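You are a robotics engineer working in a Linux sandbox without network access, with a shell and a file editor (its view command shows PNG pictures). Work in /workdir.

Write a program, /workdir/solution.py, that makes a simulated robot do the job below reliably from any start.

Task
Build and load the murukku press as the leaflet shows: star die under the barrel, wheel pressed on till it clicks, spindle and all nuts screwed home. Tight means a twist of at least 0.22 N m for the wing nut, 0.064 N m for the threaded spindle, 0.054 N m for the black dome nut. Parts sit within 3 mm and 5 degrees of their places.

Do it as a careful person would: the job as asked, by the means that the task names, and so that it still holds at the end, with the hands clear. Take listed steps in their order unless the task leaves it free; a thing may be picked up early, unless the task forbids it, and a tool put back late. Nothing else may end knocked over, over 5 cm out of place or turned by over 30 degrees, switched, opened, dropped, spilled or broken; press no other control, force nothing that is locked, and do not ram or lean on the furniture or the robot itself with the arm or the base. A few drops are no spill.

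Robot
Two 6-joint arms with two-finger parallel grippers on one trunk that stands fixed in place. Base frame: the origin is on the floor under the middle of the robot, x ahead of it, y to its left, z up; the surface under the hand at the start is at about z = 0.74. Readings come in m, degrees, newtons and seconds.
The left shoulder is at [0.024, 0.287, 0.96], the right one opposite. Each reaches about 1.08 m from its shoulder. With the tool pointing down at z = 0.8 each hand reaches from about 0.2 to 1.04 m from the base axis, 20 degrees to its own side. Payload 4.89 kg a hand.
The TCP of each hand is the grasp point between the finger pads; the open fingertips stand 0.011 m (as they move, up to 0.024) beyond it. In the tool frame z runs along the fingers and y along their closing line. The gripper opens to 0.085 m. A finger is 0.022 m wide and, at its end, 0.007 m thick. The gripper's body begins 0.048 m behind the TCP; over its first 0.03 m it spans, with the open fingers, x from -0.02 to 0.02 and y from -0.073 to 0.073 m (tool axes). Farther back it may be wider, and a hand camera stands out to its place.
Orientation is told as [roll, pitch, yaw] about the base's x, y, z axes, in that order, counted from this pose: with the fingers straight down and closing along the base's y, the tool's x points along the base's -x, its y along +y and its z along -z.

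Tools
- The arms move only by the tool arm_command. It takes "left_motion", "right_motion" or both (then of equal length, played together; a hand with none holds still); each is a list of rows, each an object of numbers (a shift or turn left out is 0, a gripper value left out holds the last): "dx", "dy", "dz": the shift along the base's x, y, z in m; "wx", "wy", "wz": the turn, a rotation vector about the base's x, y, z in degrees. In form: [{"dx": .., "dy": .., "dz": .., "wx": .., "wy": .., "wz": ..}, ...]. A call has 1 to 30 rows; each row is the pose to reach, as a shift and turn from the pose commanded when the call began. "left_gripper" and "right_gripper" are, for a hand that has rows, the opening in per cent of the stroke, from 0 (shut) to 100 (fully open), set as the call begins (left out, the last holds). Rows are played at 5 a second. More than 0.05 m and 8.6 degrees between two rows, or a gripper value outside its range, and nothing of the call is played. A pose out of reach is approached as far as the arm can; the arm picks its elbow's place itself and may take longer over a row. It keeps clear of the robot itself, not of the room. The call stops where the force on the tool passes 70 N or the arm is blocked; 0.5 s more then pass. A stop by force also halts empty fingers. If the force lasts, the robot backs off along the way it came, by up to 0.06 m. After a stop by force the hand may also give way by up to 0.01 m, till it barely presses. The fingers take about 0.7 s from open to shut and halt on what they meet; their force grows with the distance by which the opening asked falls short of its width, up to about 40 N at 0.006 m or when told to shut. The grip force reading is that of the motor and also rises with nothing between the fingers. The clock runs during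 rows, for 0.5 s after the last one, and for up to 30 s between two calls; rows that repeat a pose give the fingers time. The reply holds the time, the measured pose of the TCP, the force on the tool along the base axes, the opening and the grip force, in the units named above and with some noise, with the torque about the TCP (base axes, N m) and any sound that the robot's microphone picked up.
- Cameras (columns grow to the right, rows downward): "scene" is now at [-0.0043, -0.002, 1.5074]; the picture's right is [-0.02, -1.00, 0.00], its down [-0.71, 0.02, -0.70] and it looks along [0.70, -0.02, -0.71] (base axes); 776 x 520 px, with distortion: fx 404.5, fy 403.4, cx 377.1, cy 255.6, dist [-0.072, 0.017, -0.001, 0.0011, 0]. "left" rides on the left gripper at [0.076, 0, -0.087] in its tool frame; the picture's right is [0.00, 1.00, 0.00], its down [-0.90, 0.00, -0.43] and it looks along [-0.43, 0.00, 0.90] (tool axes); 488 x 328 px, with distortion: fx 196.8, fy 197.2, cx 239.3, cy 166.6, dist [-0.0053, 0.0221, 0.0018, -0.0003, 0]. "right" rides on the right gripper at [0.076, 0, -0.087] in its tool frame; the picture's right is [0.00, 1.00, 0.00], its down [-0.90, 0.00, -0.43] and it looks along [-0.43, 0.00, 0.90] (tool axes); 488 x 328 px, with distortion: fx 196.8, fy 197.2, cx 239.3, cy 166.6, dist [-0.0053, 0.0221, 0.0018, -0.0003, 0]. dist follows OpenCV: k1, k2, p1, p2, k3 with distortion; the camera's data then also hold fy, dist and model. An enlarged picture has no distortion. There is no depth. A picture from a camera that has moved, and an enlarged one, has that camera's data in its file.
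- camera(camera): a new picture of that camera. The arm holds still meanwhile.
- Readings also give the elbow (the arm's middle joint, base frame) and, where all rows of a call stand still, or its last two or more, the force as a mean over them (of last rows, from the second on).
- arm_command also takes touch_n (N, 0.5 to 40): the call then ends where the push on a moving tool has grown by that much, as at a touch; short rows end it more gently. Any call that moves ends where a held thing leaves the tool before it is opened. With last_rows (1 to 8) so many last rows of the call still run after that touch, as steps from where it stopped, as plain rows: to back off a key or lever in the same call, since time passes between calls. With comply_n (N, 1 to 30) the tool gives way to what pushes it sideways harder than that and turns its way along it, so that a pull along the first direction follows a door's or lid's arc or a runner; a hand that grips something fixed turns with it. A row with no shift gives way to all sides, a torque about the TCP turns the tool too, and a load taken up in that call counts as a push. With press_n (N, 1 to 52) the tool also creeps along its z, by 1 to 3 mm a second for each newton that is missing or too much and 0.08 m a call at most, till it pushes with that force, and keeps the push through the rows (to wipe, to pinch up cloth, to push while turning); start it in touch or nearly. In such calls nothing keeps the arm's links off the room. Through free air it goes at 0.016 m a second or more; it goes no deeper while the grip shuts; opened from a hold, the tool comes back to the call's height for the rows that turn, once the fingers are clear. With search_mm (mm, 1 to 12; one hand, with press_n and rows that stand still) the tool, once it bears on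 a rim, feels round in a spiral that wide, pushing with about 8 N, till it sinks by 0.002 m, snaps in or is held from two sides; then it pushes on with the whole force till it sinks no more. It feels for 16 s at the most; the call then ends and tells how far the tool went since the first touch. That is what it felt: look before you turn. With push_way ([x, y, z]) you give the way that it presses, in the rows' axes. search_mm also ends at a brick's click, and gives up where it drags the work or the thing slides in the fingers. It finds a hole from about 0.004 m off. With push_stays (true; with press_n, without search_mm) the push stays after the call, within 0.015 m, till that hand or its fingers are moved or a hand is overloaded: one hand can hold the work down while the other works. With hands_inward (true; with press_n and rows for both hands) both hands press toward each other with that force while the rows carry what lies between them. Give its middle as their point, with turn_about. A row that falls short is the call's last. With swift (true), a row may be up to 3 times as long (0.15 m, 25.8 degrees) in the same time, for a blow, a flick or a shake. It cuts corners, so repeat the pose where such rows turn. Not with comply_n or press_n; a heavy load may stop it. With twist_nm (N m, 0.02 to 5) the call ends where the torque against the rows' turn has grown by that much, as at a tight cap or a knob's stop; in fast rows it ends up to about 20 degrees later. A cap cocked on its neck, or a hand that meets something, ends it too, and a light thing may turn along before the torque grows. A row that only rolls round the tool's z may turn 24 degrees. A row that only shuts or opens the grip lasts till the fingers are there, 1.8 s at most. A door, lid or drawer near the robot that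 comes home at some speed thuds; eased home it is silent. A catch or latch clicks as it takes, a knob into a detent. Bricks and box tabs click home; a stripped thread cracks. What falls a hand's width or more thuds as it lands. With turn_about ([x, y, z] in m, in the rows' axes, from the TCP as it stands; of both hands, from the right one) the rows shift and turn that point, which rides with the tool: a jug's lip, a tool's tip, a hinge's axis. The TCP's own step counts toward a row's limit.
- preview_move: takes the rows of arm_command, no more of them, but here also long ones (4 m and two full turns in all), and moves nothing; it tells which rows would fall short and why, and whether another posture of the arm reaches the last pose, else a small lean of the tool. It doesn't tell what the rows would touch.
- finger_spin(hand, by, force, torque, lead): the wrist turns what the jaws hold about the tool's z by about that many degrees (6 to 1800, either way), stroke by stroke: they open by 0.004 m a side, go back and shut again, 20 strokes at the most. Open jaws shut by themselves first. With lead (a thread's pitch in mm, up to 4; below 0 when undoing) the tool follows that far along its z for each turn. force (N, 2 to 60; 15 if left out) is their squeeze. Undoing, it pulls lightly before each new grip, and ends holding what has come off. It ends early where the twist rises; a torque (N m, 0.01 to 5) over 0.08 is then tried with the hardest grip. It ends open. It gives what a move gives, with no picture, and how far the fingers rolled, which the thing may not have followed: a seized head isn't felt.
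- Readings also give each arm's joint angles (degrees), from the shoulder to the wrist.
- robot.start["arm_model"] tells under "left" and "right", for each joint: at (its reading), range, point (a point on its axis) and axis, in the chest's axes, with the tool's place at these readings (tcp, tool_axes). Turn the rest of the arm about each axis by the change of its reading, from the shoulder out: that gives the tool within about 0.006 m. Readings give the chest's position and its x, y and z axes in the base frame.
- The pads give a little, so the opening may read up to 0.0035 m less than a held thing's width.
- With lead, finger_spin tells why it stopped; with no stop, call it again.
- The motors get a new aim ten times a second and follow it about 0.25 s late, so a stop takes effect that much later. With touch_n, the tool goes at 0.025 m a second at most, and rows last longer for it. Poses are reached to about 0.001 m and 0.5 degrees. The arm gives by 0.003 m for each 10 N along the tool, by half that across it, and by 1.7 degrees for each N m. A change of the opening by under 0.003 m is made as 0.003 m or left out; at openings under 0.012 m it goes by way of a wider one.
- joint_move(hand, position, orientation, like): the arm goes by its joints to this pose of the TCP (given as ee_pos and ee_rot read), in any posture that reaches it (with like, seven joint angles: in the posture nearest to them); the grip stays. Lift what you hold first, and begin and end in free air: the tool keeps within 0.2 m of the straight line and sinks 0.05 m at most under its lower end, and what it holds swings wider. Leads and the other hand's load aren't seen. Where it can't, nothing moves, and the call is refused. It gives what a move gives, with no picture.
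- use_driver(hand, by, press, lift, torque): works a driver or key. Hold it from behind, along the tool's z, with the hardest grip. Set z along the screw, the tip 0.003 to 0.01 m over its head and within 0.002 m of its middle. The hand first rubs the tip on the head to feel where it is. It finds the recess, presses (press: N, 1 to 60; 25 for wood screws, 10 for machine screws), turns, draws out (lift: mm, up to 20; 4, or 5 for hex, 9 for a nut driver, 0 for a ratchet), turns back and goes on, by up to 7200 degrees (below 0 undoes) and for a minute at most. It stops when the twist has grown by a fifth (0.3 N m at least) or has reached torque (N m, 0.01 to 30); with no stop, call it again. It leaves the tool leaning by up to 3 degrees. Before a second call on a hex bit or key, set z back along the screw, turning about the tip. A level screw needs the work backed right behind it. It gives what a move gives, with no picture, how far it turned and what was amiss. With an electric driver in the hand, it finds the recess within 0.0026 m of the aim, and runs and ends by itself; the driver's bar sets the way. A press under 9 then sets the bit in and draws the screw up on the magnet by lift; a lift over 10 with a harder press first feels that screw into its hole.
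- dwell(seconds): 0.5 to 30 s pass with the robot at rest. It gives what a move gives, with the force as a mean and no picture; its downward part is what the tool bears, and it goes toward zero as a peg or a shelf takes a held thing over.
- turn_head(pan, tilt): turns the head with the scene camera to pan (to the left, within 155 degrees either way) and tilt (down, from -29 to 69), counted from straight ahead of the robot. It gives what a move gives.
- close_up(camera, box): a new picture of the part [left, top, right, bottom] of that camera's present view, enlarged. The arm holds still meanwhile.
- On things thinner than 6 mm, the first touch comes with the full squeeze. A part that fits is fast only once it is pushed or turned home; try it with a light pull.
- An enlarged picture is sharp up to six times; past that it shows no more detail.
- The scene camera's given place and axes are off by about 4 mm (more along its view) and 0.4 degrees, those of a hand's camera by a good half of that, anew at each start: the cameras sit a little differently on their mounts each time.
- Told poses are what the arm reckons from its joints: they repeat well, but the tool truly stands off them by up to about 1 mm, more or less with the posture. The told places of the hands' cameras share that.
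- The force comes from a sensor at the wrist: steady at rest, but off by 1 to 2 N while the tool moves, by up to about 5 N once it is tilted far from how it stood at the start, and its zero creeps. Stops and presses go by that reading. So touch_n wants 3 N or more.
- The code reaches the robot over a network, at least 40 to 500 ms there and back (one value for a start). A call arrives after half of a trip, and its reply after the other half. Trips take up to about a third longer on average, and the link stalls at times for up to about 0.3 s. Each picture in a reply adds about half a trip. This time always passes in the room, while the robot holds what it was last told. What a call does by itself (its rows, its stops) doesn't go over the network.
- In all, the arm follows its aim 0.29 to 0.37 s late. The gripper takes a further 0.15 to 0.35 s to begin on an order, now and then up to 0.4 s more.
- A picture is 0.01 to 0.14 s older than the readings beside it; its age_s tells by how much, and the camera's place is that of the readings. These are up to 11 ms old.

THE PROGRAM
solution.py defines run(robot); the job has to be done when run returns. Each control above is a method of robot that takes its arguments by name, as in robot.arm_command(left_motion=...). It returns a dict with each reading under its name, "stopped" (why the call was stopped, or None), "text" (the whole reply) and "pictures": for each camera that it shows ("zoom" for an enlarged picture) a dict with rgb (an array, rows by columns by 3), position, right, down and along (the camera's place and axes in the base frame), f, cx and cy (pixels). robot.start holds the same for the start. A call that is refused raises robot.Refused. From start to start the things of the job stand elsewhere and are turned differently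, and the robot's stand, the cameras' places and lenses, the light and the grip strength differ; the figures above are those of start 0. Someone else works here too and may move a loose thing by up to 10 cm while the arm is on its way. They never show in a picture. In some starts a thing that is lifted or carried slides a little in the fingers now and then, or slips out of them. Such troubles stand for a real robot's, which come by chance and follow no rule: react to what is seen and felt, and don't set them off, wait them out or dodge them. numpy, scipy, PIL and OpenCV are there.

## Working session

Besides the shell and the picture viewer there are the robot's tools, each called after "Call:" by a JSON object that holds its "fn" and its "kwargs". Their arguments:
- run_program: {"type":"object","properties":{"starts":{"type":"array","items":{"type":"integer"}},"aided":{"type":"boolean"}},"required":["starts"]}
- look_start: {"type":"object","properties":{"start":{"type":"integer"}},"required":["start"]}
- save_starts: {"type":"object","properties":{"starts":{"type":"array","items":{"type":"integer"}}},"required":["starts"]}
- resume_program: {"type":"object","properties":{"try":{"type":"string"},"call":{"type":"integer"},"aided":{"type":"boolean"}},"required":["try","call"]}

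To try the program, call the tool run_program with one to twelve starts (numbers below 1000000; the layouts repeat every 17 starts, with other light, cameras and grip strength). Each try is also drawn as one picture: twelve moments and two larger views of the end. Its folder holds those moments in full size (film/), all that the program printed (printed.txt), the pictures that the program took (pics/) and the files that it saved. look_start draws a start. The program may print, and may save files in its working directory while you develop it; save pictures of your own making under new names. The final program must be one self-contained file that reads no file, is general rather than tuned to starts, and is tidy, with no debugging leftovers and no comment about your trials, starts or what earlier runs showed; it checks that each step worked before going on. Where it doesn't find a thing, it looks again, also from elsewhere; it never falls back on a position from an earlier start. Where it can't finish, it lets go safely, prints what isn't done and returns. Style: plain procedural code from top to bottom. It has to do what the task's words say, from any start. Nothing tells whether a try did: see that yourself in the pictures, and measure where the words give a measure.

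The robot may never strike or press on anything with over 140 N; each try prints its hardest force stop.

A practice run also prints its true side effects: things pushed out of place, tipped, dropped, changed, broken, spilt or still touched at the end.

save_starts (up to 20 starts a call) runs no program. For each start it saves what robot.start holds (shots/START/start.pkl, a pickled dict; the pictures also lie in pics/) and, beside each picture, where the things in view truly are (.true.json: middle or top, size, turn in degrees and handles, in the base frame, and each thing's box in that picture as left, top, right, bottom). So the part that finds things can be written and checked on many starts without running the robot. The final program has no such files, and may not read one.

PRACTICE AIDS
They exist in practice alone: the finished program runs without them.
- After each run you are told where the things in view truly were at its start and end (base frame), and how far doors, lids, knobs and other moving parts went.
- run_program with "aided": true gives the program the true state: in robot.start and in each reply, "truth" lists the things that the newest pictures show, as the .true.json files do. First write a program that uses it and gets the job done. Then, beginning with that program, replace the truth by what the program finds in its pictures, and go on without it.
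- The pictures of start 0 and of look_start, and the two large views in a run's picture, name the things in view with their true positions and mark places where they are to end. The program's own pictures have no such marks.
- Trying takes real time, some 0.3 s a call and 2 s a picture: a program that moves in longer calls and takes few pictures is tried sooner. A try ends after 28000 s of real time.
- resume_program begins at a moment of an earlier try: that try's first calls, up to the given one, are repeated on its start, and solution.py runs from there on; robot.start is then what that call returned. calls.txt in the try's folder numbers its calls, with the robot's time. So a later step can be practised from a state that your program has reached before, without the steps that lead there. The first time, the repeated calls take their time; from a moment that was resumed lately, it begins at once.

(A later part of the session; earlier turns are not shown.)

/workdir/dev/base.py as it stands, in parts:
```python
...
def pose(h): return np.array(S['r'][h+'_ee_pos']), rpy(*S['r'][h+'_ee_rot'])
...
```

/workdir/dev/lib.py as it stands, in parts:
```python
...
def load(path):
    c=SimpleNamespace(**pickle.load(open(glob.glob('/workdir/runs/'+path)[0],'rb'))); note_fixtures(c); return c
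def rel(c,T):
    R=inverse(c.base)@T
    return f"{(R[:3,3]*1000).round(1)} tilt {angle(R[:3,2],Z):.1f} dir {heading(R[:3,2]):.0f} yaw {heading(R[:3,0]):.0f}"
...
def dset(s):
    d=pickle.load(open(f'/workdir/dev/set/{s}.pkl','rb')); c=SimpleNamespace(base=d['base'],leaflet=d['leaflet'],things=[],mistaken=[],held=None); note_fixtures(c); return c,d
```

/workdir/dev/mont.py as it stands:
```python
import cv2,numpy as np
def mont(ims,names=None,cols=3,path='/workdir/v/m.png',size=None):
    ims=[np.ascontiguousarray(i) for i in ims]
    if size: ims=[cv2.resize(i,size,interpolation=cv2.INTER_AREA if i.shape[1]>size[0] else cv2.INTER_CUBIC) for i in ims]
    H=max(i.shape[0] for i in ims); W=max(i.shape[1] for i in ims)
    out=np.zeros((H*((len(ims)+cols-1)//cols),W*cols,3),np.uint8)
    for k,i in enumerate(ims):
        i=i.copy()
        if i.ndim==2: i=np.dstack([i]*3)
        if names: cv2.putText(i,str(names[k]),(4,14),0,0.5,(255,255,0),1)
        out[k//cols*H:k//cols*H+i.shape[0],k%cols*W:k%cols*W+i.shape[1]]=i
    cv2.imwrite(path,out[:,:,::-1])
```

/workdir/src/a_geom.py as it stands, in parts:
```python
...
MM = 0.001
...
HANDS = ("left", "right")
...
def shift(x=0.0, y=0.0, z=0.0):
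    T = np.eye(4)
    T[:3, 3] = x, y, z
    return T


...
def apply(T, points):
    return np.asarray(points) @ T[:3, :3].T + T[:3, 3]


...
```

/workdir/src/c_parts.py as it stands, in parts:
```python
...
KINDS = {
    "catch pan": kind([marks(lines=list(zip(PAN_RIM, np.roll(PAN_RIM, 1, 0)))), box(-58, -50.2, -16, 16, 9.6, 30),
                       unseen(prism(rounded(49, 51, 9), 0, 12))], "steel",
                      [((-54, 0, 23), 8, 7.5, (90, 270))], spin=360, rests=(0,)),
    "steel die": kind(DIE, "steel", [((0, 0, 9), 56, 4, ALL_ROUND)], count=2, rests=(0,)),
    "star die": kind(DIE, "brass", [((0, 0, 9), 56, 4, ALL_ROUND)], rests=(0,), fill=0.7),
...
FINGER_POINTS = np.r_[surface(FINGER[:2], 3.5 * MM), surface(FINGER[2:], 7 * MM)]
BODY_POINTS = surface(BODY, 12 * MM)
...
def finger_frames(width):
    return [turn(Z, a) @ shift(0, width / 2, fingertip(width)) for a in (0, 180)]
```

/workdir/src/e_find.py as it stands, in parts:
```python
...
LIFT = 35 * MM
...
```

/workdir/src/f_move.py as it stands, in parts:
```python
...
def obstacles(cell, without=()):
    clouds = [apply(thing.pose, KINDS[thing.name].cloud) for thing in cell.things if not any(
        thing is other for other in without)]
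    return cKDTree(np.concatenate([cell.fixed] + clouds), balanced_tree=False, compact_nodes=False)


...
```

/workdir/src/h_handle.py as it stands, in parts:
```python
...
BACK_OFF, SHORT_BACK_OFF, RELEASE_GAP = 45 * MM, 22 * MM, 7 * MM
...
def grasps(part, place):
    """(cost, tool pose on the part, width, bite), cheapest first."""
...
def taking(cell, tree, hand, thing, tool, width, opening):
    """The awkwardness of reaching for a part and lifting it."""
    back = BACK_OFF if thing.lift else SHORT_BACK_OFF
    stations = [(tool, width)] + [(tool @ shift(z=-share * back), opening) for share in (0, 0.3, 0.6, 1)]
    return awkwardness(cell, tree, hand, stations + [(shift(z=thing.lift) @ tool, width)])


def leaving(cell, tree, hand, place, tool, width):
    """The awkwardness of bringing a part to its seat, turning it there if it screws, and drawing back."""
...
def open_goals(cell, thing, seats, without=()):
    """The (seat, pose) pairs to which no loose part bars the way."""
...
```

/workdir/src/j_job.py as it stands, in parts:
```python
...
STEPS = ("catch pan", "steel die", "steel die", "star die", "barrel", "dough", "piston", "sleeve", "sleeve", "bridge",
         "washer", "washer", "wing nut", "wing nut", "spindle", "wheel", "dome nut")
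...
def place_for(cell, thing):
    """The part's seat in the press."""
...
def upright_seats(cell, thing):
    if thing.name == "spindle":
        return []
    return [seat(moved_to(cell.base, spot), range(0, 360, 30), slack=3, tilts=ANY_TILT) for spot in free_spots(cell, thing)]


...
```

```bash
cd /workdir; cat src/j_job.py; cat dev/build.py; cat dev/hooks.py 2>/dev/null; cat dev/lib.py; cat dev/plan.py; ls dev
```

```text
# ---------------------------------------------------------------- the job

STEPS = ("catch pan", "steel die", "steel die", "star die", "barrel", "dough", "piston", "sleeve", "sleeve", "bridge",
         "washer", "washer", "wing nut", "wing nut", "spindle", "wheel", "dome nut")


def new_cell(robot):
    cell = SimpleNamespace(robot=robot, now=robot.start, lens={hand: np.eye(4) for hand in HANDS}, base=None,
                           things=[], mistaken=[], held=None, heard="")
    cell.aim = {hand: tool_of(cell, hand) for hand in HANDS}
    return cell


def on_base(cell, x, y, z):
    return cell.base @ shift(x * MM, y * MM, z * MM)


def over(cell, name, z):
    """The place at height z over the middle of a part that is fitted."""
    host = [thing for thing in cell.things if thing.name == name and thing.fitted][-1]
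    return moved_to(cell.base, (*middle_of(host)[:2], cell.base[2, 3] + z * MM))


def within_reach(pose, height):
    """The pose, leaned toward the robot by no more than a hand needs to reach this height (mm) on its axis."""
    leaned = (pose @ turn(Y, -lean) for lean in np.arange(0, 2.6, 0.5))
    return next((pose for pose in leaned if any(
        joints_for(hand, pose @ shift(z=height * MM) @ DOWN) is not None for hand in HANDS)), pose)


def place_for(cell, thing):
    """The part's seat in the press."""
    side = SIDES[sum(other.fitted and other.name == thing.name for other in cell.things) % 2]
    low = [(-25, 0, 12), (0, 0, 9)]
    if thing.name == "catch pan":
        return seat(on_base(cell, -8, 0, PLATE_TOP), [0], slack=3, way_in=[(-90, 0, 17), (0, 0, 16), (0, 0, 6)])
    if thing.name == "steel die":
        return seat(on_base(cell, 0, SIDE_RING_Y if thing.slotted else -SIDE_RING_Y, PLATE_TOP),
                    (0, 180) if thing.slotted else ALL_ROUND, entry=3, drop=1)
    if thing.name == "star die":
        return seat(on_base(cell, 0, 0, DECK_TOP), entry=4, drop=1)
    if thing.name == "barrel":
        return seat(over(cell, "star die", 55), entry=9, slack=2.5)
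    if thing.name == "dough":
        return seat(over(cell, "barrel", 55), entry=62, drop=46)
    if thing.name == "piston":
        return seat(over(cell, "barrel", 91), entry=26, drop=3)
    if thing.name == "sleeve":
        return seat(on_base(cell, 0, side * STUD_Y, DECK_TOP), entry=108, drop=2, slack=2.5)
    if thing.name == "bridge":
        return seat(on_base(cell, 0, 0, 136), (0, 180), entry=24, slack=2.5)
    if thing.name == "washer":
        return seat(on_base(cell, 0, side * STUD_Y, 148), entry=12, drop=4.5)
    if thing.name == "wing nut":
        return seat(within_reach(on_base(cell, 0, side * STUD_Y, 157.5), 44), entry=3, tilts=[0], grips=1, way_in=low,
                    back_off=SHORT_BACK_OFF, thread=thread(1.25, 0.3, 48, winged=True))
    if thing.name == "spindle":
        return seat(on_base(cell, 0, 0, 139), entry=19, slack=3.5, way_in=[(-25, 0, 31), (0, 0, 26)],
                    back_off=SHORT_BACK_OFF, thread=thread(2, 0.085, 36))
    if thing.name == "wheel":
        return seat(over(cell, "spindle", 199.1), entry=24, slack=2.5, way_in=[(-25, 0, 34), (0, 0, 30)],
                    back_off=SHORT_BACK_OFF)
    return seat(over(cell, "spindle", 222), entry=3, way_in=low, back_off=SHORT_BACK_OFF, thread=thread(1, 0.075, 32))


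def free_spots(cell, thing):
    """A few clear places on the front of the board, away from the pan's way in."""
    radius, tree = KINDS[thing.name].radius, obstacles(cell, [thing])
    spots = MM * np.array([(x, y, 0) for x in range(-200, -90, 15) for y in range(-390, 391, 15)])
    if not any(other.fitted for other in cell.things):
        spots = spots[np.abs(spots[:, 1]) > radius + 80 * MM]
    spots = apply(cell.base, spots)
    spots = spots[on_board(cell, spots, radius + 10 * MM)]
    room = tree.query(spots + 10 * MM * Z)[0] - radius
    merit = np.minimum(room, 60 * MM) - 0.05 * np.linalg.norm(spots - thing.pose[:3, 3], axis=1)
    chosen = []
    for i in np.argsort(-merit):
        if room[i] > 15 * MM and all(np.linalg.norm(spots[i] - other) > 0.1 for other in chosen):
            chosen.append(spots[i])
    return chosen[:4]


def upright_seats(cell, thing):
    if thing.name == "spindle":
        return []
    return [seat(moved_to(cell.base, spot), range(0, 360, 30), slack=3, tilts=ANY_TILT) for spot in free_spots(cell, thing)]


def lying_seats(cell, thing):
    """Places at which the part lies on its side, with its top toward the robot."""
    part = KINDS[thing.name]
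    return [seat(resting(cell, part, spot, turn(Z, yaw - 90) @ turn(X, part.lying)), range(0, 360, 180 if part.spin else 15),
                 slack=3, tilts=ANY_TILT) for spot in free_spots(cell, thing) for yaw in (0, 40, -40) if part.lying]


def leads_on(cell, thing, place, seats):
    """Whether the part, set down at this place, could be taken on to one of the seats."""
    twin = SimpleNamespace(**vars(thing) | {"pose": place.pose, "lift": LIFT})
    return plan_move(cell, twin, seats, [thing]) is not None


def plan_set_down(cell, thing, seats):
    """A move to a place from which the part can be taken to the seats, at once or after standing it up there."""
    for places in (upright_seats(cell, thing), lying_seats(cell, thing)):
        while places:
            plan = plan_move(cell, thing, places)
            if plan and (leads_on(cell, thing, plan.place, seats) or plan.goal[2, 2] < 0.9
                         and leads_on(cell, thing, plan.place, upright_seats(cell, thing))):
                return plan
            places = [place for place in places if place is not plan.place] if plan else []
    return None


def plan_clearing(cell, thing, seats):
    """A move that takes a loose part out of this one's way."""
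    ends = np.array([middle_of(thing), seats[0].pose[:3, 3] + seats[0].way_in[0]])
    near = sorted((other for other in cell.things if not other.fitted and other is not thing),
                  key=lambda other: np.linalg.norm((ends - middle_of(other))[:, :2], axis=1).min())[:3]
    for count, other in enumerate(near, 1):
        if plan_move(cell, thing, seats if thing.pose[2, 2] > 0.9 else upright_seats(cell, thing) or seats, near[:count]):
            if not inspect(cell, other):
                cell.things = [known for known in cell.things if known is not other]
                raise Trouble(f"the {other.name} isn't where it was")
            return plan_move(cell, other, upright_seats(cell, other)) or plan_move(cell, other, lying_seats(cell, other))
    return None


def take_up(cell, name):
    """Takes up a part in a grasp that suits its seat. If need be it is first stood up or brought nearer,
    or another is moved out of its way. The spindle's tip is known well enough only when it lies level."""
    for _ in range(6):
        thing = find(cell, name)
        seats = [place_for(cell, thing)]
        plan = plan_move(cell, thing, seats) if thing.level or thing.placed or name != "spindle" else None
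        if plan:
            L('plan',plan.hand,f'{plan.cost:.2f}',rel(thing.pose@plan.grasp),'->',rel(plan.goal@plan.grasp))
            pick(cell, plan)
            return plan
        plan = plan_set_down(cell, thing, seats) or plan_clearing(cell, thing, seats)
        if not plan:
            cell.things = [other for other in cell.things if other is not thing] + [thing]
            break
        L('setdown plan',plan.thing.name,plan.hand,f'{plan.cost:.2f}',rel(plan.thing.pose@plan.grasp),'->',rel(plan.goal@plan.grasp),'part',rel(plan.goal))
        pick(cell, plan)
        put(cell)
    raise Trouble(f"there is no way to take the {name}")


def push_pan_home(cell, hand, pan):
    """The shut fingers push the pan by its tab till it meets the back stop."""
    before, behind = (moved_to(tool_of(cell, hand), on_base(cell, x, 0, 50)[:3, 3]) for x in (-87, -64))
    slide(cell, hand, shift(z=25 * MM) @ before, width=0)
    slide(cell, hand, before)
    for _ in range(2):
        if np.linalg.norm(tool_of(cell, hand)[:3, 3] - behind[:3, 3]) > 6 * MM:
            slide(cell, hand, behind, step=3 * MM, touch_n=4)
    slide(cell, hand, before, shift(z=40 * MM) @ before)
    pan.pose = on_base(cell, 0, 0, PLATE_TOP)


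def fit(cell, name):
    """One step of the leaflet."""
    plan = take_up(cell, name)
    if plan.place.thread:
        screw_in(cell)
    else:
        try:
            put(cell)
        except Trouble:
            if holds_something(cell) or not plan.way_out or name in ("catch pan", "wheel"):
                raise
            # It has slipped out over its seat and may have dropped into it.
            note_place(plan)
            let_go(cell)
    if name == "catch pan":
        push_pan_home(cell, plan.hand, plan.thing)
    if name == "wheel":
        press_on(cell, plan)
    if not seated(cell, plan.thing):
        raise Trouble(f"the {name} isn't seen to sit right")
    plan.thing.fitted = True


def put_aside(cell):
    """Takes the held part out of the press and lowers it onto a clear place till it touches."""
    plan = cell.held
    if plan.way_out:
        tool = tool_of(cell, plan.hand)
        slide(cell, plan.hand, moved_to(tool, (*tool[:2, 3], plan.way_out[0][2, 3])), step=6 * MM)
        slide(cell, plan.hand, *[moved_to(tool, pose[:3, 3]) for pose in plan.way_out])
    tree = obstacles(cell, [plan.thing])
    for places in (upright_seats(cell, plan.thing), lying_seats(cell, plan.thing)):
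        choices = [(leaving(cell, tree, plan.hand, place, goal @ plan.grasp, plan.width), place, goal)
                   for place, goal in open_goals(cell, plan.thing, places)]
        cost, place, goal = min(choices, key=lambda choice: choice[0], default=(np.inf, None, None))
        if cost < np.inf and holds_something(cell):
            plan.place, plan.goal, plan.way_out = place, goal, []
            travel(cell, plan.hand, shift(*place.way_in[0]) @ goal @ plan.grasp)
            for _ in range(2):
                slide(cell, plan.hand, shift(z=-6 * MM) @ goal @ plan.grasp, step=3 * MM, touch_n=4)
            return note_place(plan)


def recover(cell):
    """After trouble: leaves what the hand holds in a safe place and draws back."""
    for _ in range(2):
        try:
            if cell.held and cell.held.aloft and holds_something(cell):
                put_aside(cell)
            break
        except Trouble as trouble:
            L('put_aside failed', trouble)
            continue
    if cell.held:
        let_go(cell)


def persist(cell, step, *details, tries=5):
    """Does a step, and again after trouble."""
    for tries_left in reversed(range(tries)):
        try:
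            return step(cell, *details)
        except Trouble as trouble:
            L('TROUBLE', trouble)
            recover(cell)
            if not tries_left or isinstance(trouble, Jam):
                raise


def park(cell):
    for hand in HANDS:
        travel(cell, hand, PARKED[hand])


def run(robot):
    cell, done = new_cell(robot), 0
    try:
        persist(cell, get_ready, tries=2)
        for name in STEPS:
            persist(cell, fit, name)
            done += 1
        print("The press is built and loaded.")
    except Trouble as trouble:
        print(f"Stopped because {trouble}. Not fitted: {', '.join(STEPS[done:])}.")
    try:
        if cell.base is not None:
            park(cell)
    except Trouble as trouble:
        print(f"The hands aren't parked, because {trouble}.")
"build.py [main.py [state.pkl]] [keep]: with no arguments the final program"
import sys,glob,base64,zlib,re
a=[x for x in sys.argv[1:] if x!='keep']
s=''.join(open(f).read() for f in sorted(glob.glob('/workdir/src/*.py'))).rstrip()+'\n'
if a:
    st=base64.b64encode(zlib.compress(open(a[1],'rb').read())).decode() if len(a)>1 else ''
    first=int(re.search(r'state_(\d+)',a[1]).group(1)) if st else 0
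    s+=f'\nKEEP={"keep" in sys.argv}\nSTATE="{st}"\nFIRST={first}\n'+open('/workdir/dev/hooks.py').read()+open(a[0]).read()
else: s=re.sub(r'(?m)^ *L\(.*\n','',s)
compile(s,'s','exec'); open('/workdir/solution.py','w').write(s); print(len(s.split('\n')),'lines')

# ======== DEV HOOKS
import pickle,time,base64,os,zlib,json
np.set_printoptions(precision=2,suppress=True,linewidth=170)
_D=SimpleNamespace(cell=None,n=0,log=open('log.txt','w'),rec=[],k=0,truth={},moves=open('moves.txt','w'))
def L(*a):
    print(f"[{_D.n}|{_D.cell.now['time']:.0f}s]" if _D.cell else '',*a,file=_D.log,flush=True)
def rel(T):
    R=inverse(_D.cell.base)@T if getattr(_D.cell,'base',None) is not None else T
    return f"{(R[:3,3]*1000).round(1)} tilt {angle(R[:3,2],Z):.1f} dir {heading(R[:3,2]):.0f} yaw {heading(R[:3,0]):.0f}"
class _Robot:
    def __init__(s,r): s.r=r; s.start=r.start; s.Refused=r.Refused
    def __getattr__(s,k):
        def f(**a):
            r=getattr(s.r,k)(**a); _D.n+=1
            if r.get('truth'): _D.truth[_D.n]=r['truth']
            if k=='arm_command': print(_D.n,json.dumps([a,{x:r[x] for x in r if x.endswith(('ee_pos','ee_rot','stopped','text'))}]),file=_D.moves,flush=True)
            if k not in('close_up','camera','preview_move'):
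                h='left' if 'left_motion' in a or a.get('hand')=='left' else 'right'
                o={x:y for x,y in a.items() if 'motion' not in x}
                if r['stopped'] or set(o)-{h+'_gripper'} or len(a.get(h+'_motion',[]))==1 or 'sound' in r['text'].lower() or 'heard' in r['text'].lower():
                    b=_D.cell.base[:3,3] if getattr(_D.cell,'base',None) is not None else 0
                    extra=[l for l in r['text'].split('\n') if not l.startswith(('time','left','right','chest','head'))]
                    L('   >',k[:3],h[0],len(a.get(h+'_motion',[])),{x.replace(h+'_',''):np.round(y,3).tolist() for x,y in o.items()},((np.array(r[h+'_ee_pos'])-b)*1000).round(1),np.array(r[h+'_ee_rot']),'F',np.array(r[h+'_force']),'T',np.array(r[h+'_torque']),'w',round(r[h+'_width']*1000,1),r[h+'_grasp_force'],' '.join(extra).replace('the force on the tool changed by as much as was asked','TOUCH').split('; the commanded pose')[0][:400] if 'search_mm' not in a and 'press_n' not in a else ' '.join(extra)[:500])
            return r
        return f
_locate=locate
def locate(views,shape,guesses,offsets,*a,**k):
    t0=time.time(); res=_locate(views,shape,guesses,offsets,*a,**k)
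    who=sys._getframe(1).f_code.co_name
    if who not in('candidates','spot_parts'):
        name=([n for n,p in KINDS.items() if p.shape is shape]+['-'])[0].replace('steel ','')
        L(' locate',who,name,rel(res[0]),f'share {res[2]:.2f} moved {np.linalg.norm(res[0][:3,3]-guesses[0][:3,3])*1000:.1f}mm {angle(res[0][:3,2],guesses[0][:3,2]):.1f}deg {time.time()-t0:.1f}s')
        ims=[]
        for v in views[:3]:
            im=v['rgb'].copy(); _,px,_=outline_in(v,shape,res[0],6)
            for u,w in px: cv2.circle(im,(int(round(u*8)),int(round(w*8))),6,(0,255,0),-1,cv2.LINE_AA,3)
            ims.append(cv2.resize(im,(488,327)))
        _D.k+=1; cv2.imwrite(f'fit_{_D.n:04d}_{_D.k:03d}_{who}_{name.replace(" ","")}.jpg',np.hstack(ims)[:,:,::-1])
        if KEEP: _D.rec.append((who,name,[{x:v[x] for x in('rgb','eye','f','centre')}|{'blocks':v['blocks']} for v in views],guesses[0],res[0],res[2],_D.n))
    return res
import sys,traceback
def save(tag):
    c=_D.cell; pickle.dump({k:v for k,v in vars(c).items() if k not in('robot','now','fixed')},open(f'state_{_D.n:04d}_{tag}.pkl','wb'))
def dev_cell(robot):
    c=new_cell(_Robot(robot)); _D.cell=c
    if STATE:
        vars(c).update(pickle.loads(zlib.decompress(base64.b64decode(STATE)))); note_fixtures(c); _D.n=FIRST
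        for t in c.things: vars(t).update({'placed':False,'lift':LIFT}|vars(t))
        if c.held: vars(c.held).update({'aloft':True,'way_out':[],'bite':1}|vars(c.held))
    return c
def run(robot):
    c=dev_cell(robot)
    try: dev_main(c)
    except Exception: L(traceback.format_exc()); print(traceback.format_exc()[-150:])
    finally:
        if KEEP: pickle.dump(_D.rec,open('rec.pkl','wb'))
        if _D.truth: pickle.dump(_D.truth,open('truth.pkl','wb'))
import sys,glob,pickle,json,time
sys.path.insert(0,'/workdir/dev')
from mont import mont
for _f in sorted(glob.glob('/workdir/src/*.py')): exec(compile(open(_f).read(),_f,'exec'))
np.set_printoptions(precision=4,suppress=True,linewidth=170)
def draw(view,shape,pose,img=None,col=(0,255,0),spacing=5,k=1):
    if img is None:
        img=view['rgb'].copy()
        if k!=1: img=cv2.resize(img,None,fx=k,fy=k,interpolation=cv2.INTER_CUBIC)
    _,px,_=outline_in(view,shape,pose,spacing)
    for u,v in (px+0.5)*k-0.5: cv2.circle(img,(int(round(u*8)),int(round(v*8))),6,col,-1,cv2.LINE_AA,3)
    return img
def rect(view,T,x0,x1,y0,y1,res=0.1,grid=5):
    xs=np.arange(x0,x1,res); ys=np.arange(y1,y0,-res)
    P=np.stack(np.broadcast_arrays(xs[None,:],ys[:,None],0*xs[None,:]),-1)*MM
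    im=sample(view['rgb'],project(view,apply(T,P))).copy()
    ov=im.copy()
    for x in range(int(np.ceil(x0/grid))*grid,int(x1),grid):
        u=int((x-x0)/res); cv2.line(ov,(u,0),(u,im.shape[0]),(0,255,255),1); cv2.putText(im,str(x),(u+1,im.shape[0]-3),0,0.35,(255,255,0),1); cv2.putText(ov,str(x),(u+1,im.shape[0]-3),0,0.35,(255,255,0),1)
    for y in range(int(np.ceil(y0/grid))*grid,int(y1),grid):
        v=int((y1-y)/res); cv2.line(ov,(0,v),(im.shape[1],v),(0,255,255),1); cv2.putText(im,str(y),(1,v-2),0,0.35,(255,255,0),1); cv2.putText(ov,str(y),(1,v-2),0,0.35,(255,255,0),1)
    return cv2.addWeighted(im,0.7,ov,0.3,0)
from scipy.spatial import cKDTree
def measure(fn,p0,items,free=None,reaches=(5,4,3,2,2,2),spread=[2,2,2,2,2,5],damp=1.0):
    "items: list of [views,pose]; joint fit of dims and poses"
    p=dict(p0); free=free or list(p)
    for reach in reaches:
        S=fn(**p); V=[fn(**dict(p,**{k:p[k]+0.02})) for k in free]; n=len(free)
        A=np.eye(n)*damp; b=np.zeros(n); keep=[]
        for it in items:
            Ap=np.diag(np.r_[np.zeros(n),1/np.array(spread,float)**2]); bp=np.zeros(n+6)
            for v in it[0]:
                pts,px,nr=outline_in(v,S,it[1],4)
                if len(pts)<8: continue
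                miss,clear=nearest_edges(v,px,nr,reach); J=[]
                for s in V:
                    q,qx,_=outline_in(v,s,it[1],4); dd,i=cKDTree(q).query(pts); j=np.sum((qx[i]-px)*nr,1)/0.02
                    j[dd>0.06*MM]=0; J.append(j)
                for e in np.eye(6): J.append(np.sum((project(v,apply(it[1]@nudge(0.01*e),pts))-px)*nr,1)/0.01)
                J=np.array(J).T; w=clear/(1+(miss/(0.5*reach))**2)**2/reach**2
                Ap+=J.T@(J*w[:,None]); bp+=J.T@(w*miss)
            D=np.linalg.inv(Ap[n:,n:]); A+=Ap[:n,:n]-Ap[:n,n:]@D@Ap[n:,:n]; b+=bp[:n]-Ap[:n,n:]@D@bp[n:]; keep.append((D,Ap,bp))
        x=np.linalg.solve(A,b)
        for k,dx in zip(free,x): p[k]+=dx
        for it,(D,Ap,bp) in zip(items,keep): it[1]=it[1]@nudge(D@(bp[n:]-Ap[n:,:n]@x))
    print({k:round(float(v),2) for k,v in p.items()}); return p
DATA={0:'006_start0',**{s:f'007_start{s}' for s in (1,2,3,4,5,7,8,10)}}
def data(s): return pickle.load(open(f'/workdir/runs/{DATA[s]}/data.pkl','rb'))
def L(*a): print(*a)
def load(path):
    c=SimpleNamespace(**pickle.load(open(glob.glob('/workdir/runs/'+path)[0],'rb'))); note_fixtures(c); return c
def rel(c,T):
    R=inverse(c.base)@T
    return f"{(R[:3,3]*1000).round(1)} tilt {angle(R[:3,2],Z):.1f} dir {heading(R[:3,2]):.0f} yaw {heading(R[:3,0]):.0f}"
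TN={'catch pan':'catch pan','brass star die':'star die','spare steel die':'steel die','brass barrel':'barrel','dough log':'dough','piston':'piston','green bridge bar':'bridge','pillar sleeve':'sleeve','thick washer':'washer','wing nut':'wing nut','threaded spindle':'spindle','red hand wheel':'wheel','black dome nut':'dome nut'}
def truths(run):
    out=[]
    for n,T in pickle.load(open(f'/workdir/runs/{run}/truth.pkl','rb')).items():
        for t in (T['things'] if isinstance(T,dict) else T):
            if t['name'] in TN and not any(np.linalg.norm(np.array(t['centre'])-o[1])<0.004 for o in out): out.append((TN[t['name']],np.array(t['centre']),t))
    return out
def rec(run): return pickle.load(open(f'/workdir/runs/{run}/rec.pkl','rb'))
def reviews(vs): return [make_view({'rgb':v['rgb'],'f':v['f'],'cx':v['centre'][0],'cy':v['centre'][1],'position':v['eye'][:3,3],'right':v['eye'][:3,0],'down':v['eye'][:3,1],'along':v['eye'][:3,2]},blocks=v['blocks']) for v in vs]
NEW=(6,9,11,12,13,14,15,16)
def dset(s):
    d=pickle.load(open(f'/workdir/dev/set/{s}.pkl','rb')); c=SimpleNamespace(base=d['base'],leaflet=d['leaflet'],things=[],mistaken=[],held=None); note_fixtures(c); return c,d
"offline planning check: plan.py [starts]"
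exec(open('/workdir/dev/lib.py').read())
from multiprocessing import Pool
from unittest import mock
cv2.setNumThreads(1)
def rel(T): return ''
def L(*a): pass
def one(s):
    global find,pick,put,inspect,follow,tool_of
    c,d=dset(s); c.things=pickle.load(open(f'/workdir/dev/set/{s}_seen.pkl','rb')); out=[]; t0=time.time()
    for t in c.things:
        vars(t).update(placed=False,lift=LIFT); t.level=settled(c,KINDS[t.name],t.pose) is not None
        if t.name=='dome nut' and s==9: t.pose=moved_to(c.base,apply(c.base,[0.117,-0.273,-0.012]))
    c.aim=dict(PARKED); c.now={'left_width':STROKE,'right_width':STROKE}
    tool_of=lambda cell,hand: cell.aim[hand]
    def follow(cell,hand,poses,width=None,**k):
        cell.aim[hand]=poses[-1]
        if width is not None: cell.now[hand+'_width']=width
    def find(cell,name): return next(t for t in cell.things if t.name==name and not t.fitted)
    inspect=lambda *a: True
    def pick(cell,plan):
        tool=plan.thing.pose@plan.grasp; travel(cell,plan.hand,tool@shift(z=-BACK_OFF),plan.opening)
        cell.held=plan; cell.aim[plan.hand]=shift(z=plan.thing.lift)@tool; cell.now[plan.hand+'_width']=plan.width
    def put(cell,final=False):
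        plan=cell.held; th=plan.place.thread
        if th: plan.goal=plan.goal@turn(Z,free_turn(plan,1))
        travel(cell,plan.hand,shift(*plan.place.way_in[0])@plan.goal@plan.grasp)
        tilt=lambda T: f'{angle(T[:3,2],-Z):.0f}'
        txt=f"{'' if final else '>'}{plan.thing.name[:5]}:{plan.hand[0]}{plan.cost:.1f}/{tilt(plan.thing.pose@plan.grasp)}-{tilt(plan.goal@plan.grasp)}"
        note_place(plan); plan.thing.level=True
        if th:
            txt+=f' sp{free_turn(plan,-1)}'; plan.thing.lift=0
            if not th.winged:
                p=plan_move(cell,plan.thing,[seat(plan.goal,[0],way_in=[(0,0,0)],thread=th,back_off=SHORT_BACK_OFF)])
                if p: p.goal=p.goal@turn(Z,free_turn(p,1))
                txt+=f' anew {p.hand[0]}{angle(p.grasp[:3,2],-Z):.0f} sp{free_turn(p,-1)}' if p else ' NOANEW'
            plan.thing.pose=shift(z=-th.length)@plan.goal
        if not final or plan.cost>1.6 or th and (not th.winged or free_turn(plan,-1)<300) or plan.thing.name=='wheel': out.append(txt)
        cell.held=None; cell.aim[plan.hand]=plan.goal@plan.grasp@shift(z=-plan.place.back_off)
    for name in STEPS:
        for k in range(2):
            try:
                t1=time.time(); plan=take_up(c,name); put(c,True); plan.thing.fitted=True
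                if name=='catch pan': plan.thing.pose=on_base(c,0,0,PLATE_TOP)
                if time.time()-t1>25: out.append(f'({time.time()-t1:.0f}s)')
                break
            except Trouble as e:
                out.append(f'\n   !!{name}: {e} ({time.time()-t1:.0f}s)'); c.held=None; c.aim=dict(PARKED)
        else:
            t=find(c,name); out.append(str((inverse(c.base)@t.pose)[:3,3]*1000)+f' tilt {angle(t.pose[:3,2],Z):.0f} dir {heading(t.pose[:3,2]):.0f}\n'); t.pose=place_for(c,t).pose; t.fitted=True
    return s,out,time.time()-t0
S=[int(x) for x in sys.argv[1].split(',')] if len(sys.argv)>1 else range(1,17)
with Pool(2) as P:
    for s,out,dt in P.imap(one,S): print(s,f'{dt:.0f}s',' | '.join(out),flush=True)
LL.pkl
base.py
build.py
c2.py
cal.py
cal2.py
coll.py
ev.py
fake.py
fm.py
hooks.py
lg
lib.py
m1.py
mkset.py
mont.py
parts0.py
plan.py
set
sub.py
x1.py
```

```bash
cd /workdir; ls runs | tail -5; W=200 dev/lg 026_start3 | grep -nE "stroke|pull|TROUBLE|seated|slid" | cut -c1-190 | tail -75; cat /tmp/plan.txt | tail -n +7
```

```text
024_start16
024_start6
024_start9
025_start3
026_start3
2:[412|758s] slid 0.72 [-1.89 -0.38 -0.36] [ 0.06 -0.55 0.24]
6:[415|769s] stroke 180 180 [ 1. 57.4 157.7] tilt 0.6 dir 172 yaw 10 None [0.04, 0.15, 0.01]
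7:[417|772s] pull [-0.5, 5.2]
9:[420|780s] stroke 180 360 [ -0.2 57.2 154.9] tilt 0.2 dir 115 yaw 10 None [0.06, 0.25, 0.02]
11:[422|787s] stroke 180 540 [ -0.2 57.2 154.6] tilt 0.1 dir 130 yaw 10 None [0.15, 0.19, -0.01]
13:[424|794s] stroke 180 720 [ 0.4 57.3 154.5] tilt 0.1 dir -148 yaw 10 None [0.13, 0.25, 0.02]
15:[426|801s] stroke 180 901 [ -0.4 57.1 153.1] tilt 0.2 dir 115 yaw 10 None [0.06, 0.27, -0.01]
17:[428|808s] stroke 180 1081 [ 0.1 57.2 153. ] tilt 0.2 dir 161 yaw 10 None [0.15, 0.23, 0.02]
19:[430|814s] stroke 180 1261 [ 0.3 57.2 152.4] tilt 0.1 dir 130 yaw 10 None [0.1, 0.17, 0.02]
21:[432|821s] stroke 180 1441 [ -0. 57.1 151.5] tilt 0.1 dir 67 yaw 10 None [0.07, 0.16, 0.02]
23:[434|828s] stroke 180 1621 [ -0.1 57.2 151.3] tilt 0.2 dir 84 yaw 10 None [0.08, 0.18, -0.02]
25:[436|835s] stroke 180 1801 [ -0.2 57.2 150.6] tilt 0.1 dir 67 yaw 10 None [0.12, 0.29, -0.03]
27:[438|842s] stroke 180 1981 [ -0.1 57.1 149.4] tilt 0.2 dir 139 yaw 10 None [0.19, 0.26, 0.01]
29:[440|849s] stroke 153 2135 [ 0.3 57.3 149.6] tilt 0.2 dir 161 yaw 37 None [0.09, 0.24, -0.04]
33:[443|862s] stroke 240 2221 [ 0. 56.8 148.9] tilt 0.2 dir 87 yaw -50 stopped in row 17 (r [0.1, 0.06, 0.11]
35:[449|869s] locate seated wing nut [ 0.1 57.5 149.1] tilt 0.4 dir -136 yaw 159 share 0.70 moved 1.0mm 0.4deg 0.4s
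36:[449|869s] seated? wing nut share 0.70 colour 0.86 [ 0.09 0.4 -0.94] 0.4
47:[464|908s] slid 0.81 [ 1.89 -0.4 -0.03] [ 0.24 -0.94 -0.08]
61:[487|939s] TROUBLE the spindle doesn't go in
73:[508|989s] slid 0.40 [-0.97 -0.83 0.18] [ 0.56 -0.48 -0.16]
79:[513|1002s] stroke 180 180 [ -1.3 0. 138.1] tilt 0.1 dir -0 yaw 55 None [-0.07, 0.12, 0.0]
80:[515|1005s] pull [2.6, 8.9]
83:[522|1027s] stroke 325 505 [ -0.2 0.2 136.8] tilt 0.2 dir -80 yaw 70 None [-0.13, 0.0, 0.02]
85:[524|1036s] stroke 325 830 [ -0.2 -0.3 135.3] tilt 0.1 dir 109 yaw 70 None [-0.16, 0.03, 0.03]
87:[526|1044s] stroke 325 1156 [ -0.1 -0.2 133.2] tilt 0.1 dir 109 yaw 70 None [-0.08, -0.02, -0.01]
89:[528|1053s] stroke 325 1481 [ -0.6 -0.2 131.1] tilt 0.2 dir 71 yaw 70 None [-0.1, -0.07, 0.02]
91:[530|1062s] stroke 325 1806 [ -0.2 -0.2 129.7] tilt 0.3 dir 121 yaw 70 None [-0.08, -0.04, 0.02]
93:[532|1071s] stroke 325 2131 [ -0.3 0.1 127.9] tilt 0.1 dir -66 yaw 70 None [-0.09, 0.04, 0.02]
97:[536|1085s] stroke 60 2191 [ -0.6 -0.3 127.7] tilt 0.1 dir -126 yaw -25 None [-0.16, -0.01, 0.15]
101:[539|1093s] stroke 119 2251 [ -0.8 -0.1 127.5] tilt 0.0 dir 167 yaw -84 None [-0.15, 0.08, 0.28]
105:[542|1102s] stroke 176 2307 [ -0.5 -0.1 127.4] tilt 0.1 dir 83 yaw -141 stopped in row 3 (le [-0.05, 0.02, -0.1]
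108:[544|1105s] stroke 181 2312 [ -0.4 -0.3 127.4] tilt 0.2 dir 111 yaw -146 stopped in row 6 (le [-0.06, -0.04, -0.12]
109:[545|1107s] stroke 205 2336 [ -0.5 -0.4 127.4] tilt 0.1 dir 90 yaw -170 None [-0.15, -0.03, 0.36]
111:[551|1115s] locate seated spindle [ 0.6 0. 127.8] tilt 0.8 dir 176 yaw -0 share 0.40 moved 1.3mm 0.8deg 0.1s
112:[551|1115s] seated? spindle share 0.40 colour 0.93 [1.11 0.19 0.72] 0.7
120:[563|1140s] TROUBLE the arm was stopped on its way (stopped in row 11 (right hand): the held thing left the tool; the commanded pose is now the measured one)
132:[595|1218s] slid 0.16 [ 0.02 -0.09 0.2 ] [-0.12 -0.26 0.06]
140:[609|1240s] locate seated wheel [ -0.2 -0.1 198.4] tilt 0.3 dir -165 yaw 30 share 0.78 moved 0.8mm 0.3deg 0.6s
141:[609|1240s] seated? wheel share 0.78 colour 0.62 [-0.18 -0.22 -0.73] 0.3
149:[622|1272s] slid 1.08 [-2.1 0.27 -0.45] [ 0.24 -1. 0.01]
157:[627|1286s] stroke 180 180 [ 0.4 -0.3 224.2] tilt 0.6 dir 171 yaw -10 None [0.05, -0.03, -0.02]
158:[629|1289s] pull [-0.5, 5.5]
163:[634|1302s] stroke 180 360 [ -0.4 -0.2 223.8] tilt 0.2 dir -163 yaw -10 None [0.11, 0.03, -0.03]
164:[636|1305s] pull [-0.6, 5.0]
168:[642|1319s] stroke 180 541 [ -0.4 -0.4 223.4] tilt 0.3 dir 148 yaw -10 None [0.01, 0.11, -0.03]
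169:[644|1322s] pull [-1.3, 4.6]
173:[649|1335s] stroke 180 721 [ -0.5 -0.2 222.6] tilt 0.3 dir 76 yaw -10 None [0.06, 0.18, -0.04]
174:[651|1338s] pull [-0.1, 5.6]
178:[656|1352s] stroke 180 901 [ -0.8 -0.3 222.2] tilt 0.2 dir 65 yaw -10 None [0.12, 0.27, -0.03]
179:[658|1354s] pull [0.4, 5.7]
183:[664|1368s] stroke 180 1081 [ -0.8 -0.2 222. ] tilt 0.3 dir 118 yaw -10 None [0.09, 0.12, -0.02]
184:[666|1371s] pull [0.1, 5.8]
188:[671|1384s] stroke 180 1261 [ -0.3 -0.4 220.5] tilt 0.2 dir 130 yaw -10 None [0.12, 0.04, -0.02]
189:[673|1388s] pull [-0.5, 4.2]
193:[678|1402s] stroke 180 1441 [ -0.5 -0.2 220.3] tilt 0.2 dir 65 yaw -10 None [0.12, 0.18, -0.02]
194:[680|1405s] pull [-0.4, 5.3]
198:[686|1418s] stroke 180 1621 [ -0.7 -0.1 220.2] tilt 0.3 dir 98 yaw -10 None [0.05, 0.12, -0.03]
199:[688|1421s] pull [-0.9, 4.8]
203:[693|1434s] stroke 180 1801 [ -0.9 -0. 219.5] tilt 0.1 dir 105 yaw -10 None [0.11, 0.15, -0.03]
204:[695|1437s] pull [-1.0, 4.7]
208:[700|1451s] stroke 180 1981 [ -0.3 -0.1 218.9] tilt 0.2 dir 130 yaw -10 None [0.15, 0.17, 0.06]
209:[702|1454s] pull [-0.0, 5.7]
213:[708|1467s] stroke 180 2161 [ -0.6 -0.1 218.7] tilt 0.2 dir 99 yaw -10 None [0.04, 0.02, 0.16]
214:[710|1470s] pull [-0.2, 5.6]
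218:[715|1483s] stroke 180 2341 [ -0.4 0.1 218.1] tilt 0.2 dir 130 yaw -10 None [-0.02, 0.11, 0.16]
219:[717|1486s] pull [-0.4, 5.2]
223:[722|1500s] stroke 180 2521 [ -0.7 0.1 218.1] tilt 0.4 dir 113 yaw -10 None [0.1, 0.05, 0.14]
224:[724|1503s] pull [-0.5, 3.3]
228:[730|1516s] stroke 180 2700 [ -0.2 0.2 218.6] tilt 0.3 dir 135 yaw -10 None [0.12, 0.2, 0.15]
229:[732|1519s] pull [-0.5, 5.2]
230:[734|1523s] stroke 205 2725 [ -0.4 0.1 218.7] tilt 0.2 dir 74 yaw -35 None [-0.08, 0.23, 0.12]
231:[735|1526s] stroke 294 2814 [ -0.1 1.2 218.7] tilt 0.0 dir -119 yaw -124 None [0.07, 0.05, 0.36]
233:[736|1530s] stroke 313 2834 [ 0. 0.8 218.7] tilt 0.2 dir 130 yaw -143 None [0.01, 0.02, 0.16]
235:[742|1539s] locate seated dome nut [ -0.7 0.5 217.7] tilt 1.0 dir -113 yaw 170 share 0.56 moved 4.5mm 1.0deg 0.1s
236:[742|1539s] seated? dome nut share 0.56 colour 0.00 [ 1.35 1.26 -4.12] 1.0
3 61s dough:l3.3/60-30 | 
   !!wing nut: there is no way to take the wing nut (2s) | >wing :r4.8/14-15 | >wing :r3.7/60-30 | 
   !!wing nut: there is no way to take the wing nut (2s) | 
   !!wing nut: there is no way to take the wing nut (2s) | [  31.1171 -437.5852   -4.2591] tilt 84 dir -155
 | spind:r2.5/58-25 sp220 anew r0 sp325 | wheel:r0.1/17-0 | dome :l0.9/0-0 sp325 anew r0 sp325
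```

```bash
cd /workdir; cat > /tmp/d1.py <<'E'
exec(open('/workdir/dev/lib.py').read())
s=int(sys.argv[1])
c,d=dset(s); c.things=pickle.load(open(f'/workdir/dev/set/{s}_seen.pkl','rb'))
for t in c.things: vars(t).update(placed=False,lift=LIFT); t.level=True
for t in c.things: print(t.name,rel(c,t.pose))
for name in STEPS[:12]:
    t=next(t for t in c.things if t.name==name and not t.fitted); t.slotted=getattr(t,'slotted',not any(o.fitted and o.name==name for o in c.things))
    t.pose=place_for(c,t).pose; t.fitted=True
t=next(t for t in c.things if t.name=='wing nut')
seats=[place_for(c,t)]; print(rel(c,seats[0].pose))
print(len(open_goals(c,t,seats)))
up=upright_seats(c,t); t.pose=up[0].pose; print(rel(c,t.pose))
part=KINDS[t.name]; tree=obstacles(c,[t])
for cost,grasp,w,b in grasps(part,seats[0]):
    for hand in HANDS:
        print(hand,taking(c,tree,hand,t,t.pose@grasp,w,w+0.014),[round(leaving(c,tree,hand,p,g@grasp,w),1) for p,g in open_goals(c,t,seats)])
    own=cKDTree(part.cloud)
    points = np.concatenate([apply(frame, FINGER_POINTS) for frame in finger_frames(w+RELEASE_GAP)] + [BODY_POINTS])
    print([own.query(apply(grasp @ shift(z=-back * MM), points))[0].min()*1000 for back in (0,12,24)])
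E
OMP_NUM_THREADS=1 python3 /tmp/d1.py 3
```

```text
sleeve [  60.6 -209.6   -0.6] tilt 0.0 dir -50 yaw 0
sleeve [  59.8 -266.1   -0.2] tilt 0.2 dir 150 yaw 0
bridge [-40.2 295.4  10.6] tilt 0.2 dir -166 yaw 0
washer [ -20.3 -211.     9.9] tilt 0.0 dir 134 yaw 0
washer [ -19.3 -264.9    9.4] tilt 1.3 dir -40 yaw 0
catch pan [-167.4  346.2   -0.3] tilt 0.0 dir -51 yaw -92
wheel [-104.  -432.4   -1.8] tilt 16.7 dir -90 yaw 36
steel die [-115.5  -97.3   -0.2] tilt 0.0 dir -51 yaw -77
steel die [-159.3   36.    -0.1] tilt 0.0 dir -50 yaw -88
star die [-205.4  200.2   -0.4] tilt 0.4 dir -139 yaw 0
barrel [ 49.9 370.8  -0.2] tilt 0.0 dir -51 yaw 0
piston [ 54.  288.8   0.2] tilt 0.0 dir -51 yaw 0
dough [ 24.6 455.5   7.2] tilt 90.0 dir 94 yaw -176
wing nut [  31.1 -437.6   -4.3] tilt 84.0 dir -155 yaw 112
wing nut [  87.8 -267.5    6.6] tilt 89.0 dir 35 yaw 125
dome nut [-228.8 -310.5    0.3] tilt 0.5 dir -125 yaw 0
spindle [   7.5 -330.5    4.7] tilt 82.6 dir -172 yaw -82
[ -0.   58.  157.5] tilt 0.0 dir -94 yaw -0
24
[-185. -180.    0.] tilt 0.0 dir -94 yaw -0
left 0.49225493721411545 [np.float64(0.5), np.float64(0.5), np.float64(0.5), np.float64(0.5), np.float64(0.5), np.float64(0.6), inf, inf, np.float64(0.7), np.float64(0.7), np.float64(0.8), inf, np.float64(0.8), np.float64(0.7), np.float64(0.7), inf, np.float64(0.6), np.float64(0.6), np.float64(0.5), np.float64(0.5), np.float64(0.5), np.float64(0.5), np.float64(0.5), np.float64(0.5)]
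right 0.49136553719914533 [np.float64(0.5), np.float64(0.5), np.float64(0.5), np.float64(0.5), np.float64(0.5), np.float64(0.5), np.float64(0.5), np.float64(0.6), np.float64(0.6), inf, np.float64(0.6), np.float64(0.7), np.float64(0.7), np.float64(0.8), inf, np.float64(0.8), np.float64(0.7), np.float64(0.6), inf, np.float64(0.6), np.float64(0.6), np.float64(0.5), np.float64(0.5), np.float64(0.5)]
[np.float64(3.484948662738805), np.float64(4.4519224588343995), np.float64(13.452782189709737)]
left 0.6303668255351113 [np.float64(0.8), np.float64(0.7), np.float64(0.7), inf, np.float64(0.6), np.float64(0.6), np.float64(0.5), np.float64(0.5), np.float64(0.5), np.float64(0.5), np.float64(0.5), np.float64(0.5), np.float64(0.5), np.float64(0.5), np.float64(0.5), np.float64(0.5), np.float64(0.5), np.float64(0.6), inf, inf, np.float64(0.7), np.float64(0.7), np.float64(0.8), inf]
right 0.7799012820849915 [np.float64(0.7), np.float64(0.8), inf, np.float64(0.8), np.float64(0.7), np.float64(0.6), inf, np.float64(0.6), np.float64(0.6), np.float64(0.5), np.float64(0.5), np.float64(0.5), np.float64(0.5), np.float64(0.5), np.float64(0.5), np.float64(0.5), np.float64(0.5), np.float64(0.5), np.float64(0.5), np.float64(0.6), np.float64(0.6), inf, np.float64(0.6), np.float64(0.7)]
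[np.float64(3.484948662738805), np.float64(4.4519224588343995), np.float64(13.452782189709735)]
```

```bash
cd /workdir; OMP_NUM_THREADS=1 python3 /tmp/d1.py 1 | head -17; cat /tmp/plan.txt | tail -n +12
```

```text
sleeve [  59.6 -209.5   -0.8] tilt 0.1 dir 2 yaw -0
sleeve [  59.9 -264.5   -0.9] tilt 0.1 dir 2 yaw -0
bridge [-39.8 294.3   8.3] tilt 0.5 dir -172 yaw -0
washer [ -19.7 -210.1    9.9] tilt 0.0 dir 127 yaw -0
washer [ -19.4 -265.2    9.8] tilt 0.0 dir 137 yaw -0
catch pan [-163.1  433.6   -3.8] tilt 10.1 dir 89 yaw -4
spindle [ -40.7 -367.3    5.2] tilt 82.7 dir 84 yaw 174
wheel [ -25.8 -434.8   -3. ] tilt 15.2 dir -91 yaw 77
steel die [-105.9  224.4   -0.5] tilt 0.1 dir 1 yaw -81
steel die [-135.7 -441.    -5. ] tilt 17.4 dir -86 yaw -57
star die [-201.9  -29.4   -0.6] tilt 0.5 dir 162 yaw -0
barrel [ 75.1 514.4  12.2] tilt 90.0 dir -96 yaw -6
piston [-189.   144.4   -0.3] tilt 0.1 dir 1 yaw 0
dough [-96.1  61.9  -0.7] tilt 0.1 dir 1 yaw -0
wing nut [-164.7 -196.6    7. ] tilt 90.6 dir 109 yaw -161
wing nut [  52.9 -301.1    7.1] tilt 91.3 dir -112 yaw -22
dome nut [-132.7 -120.8    1.8] tilt 1.3 dir -38 yaw 0
```

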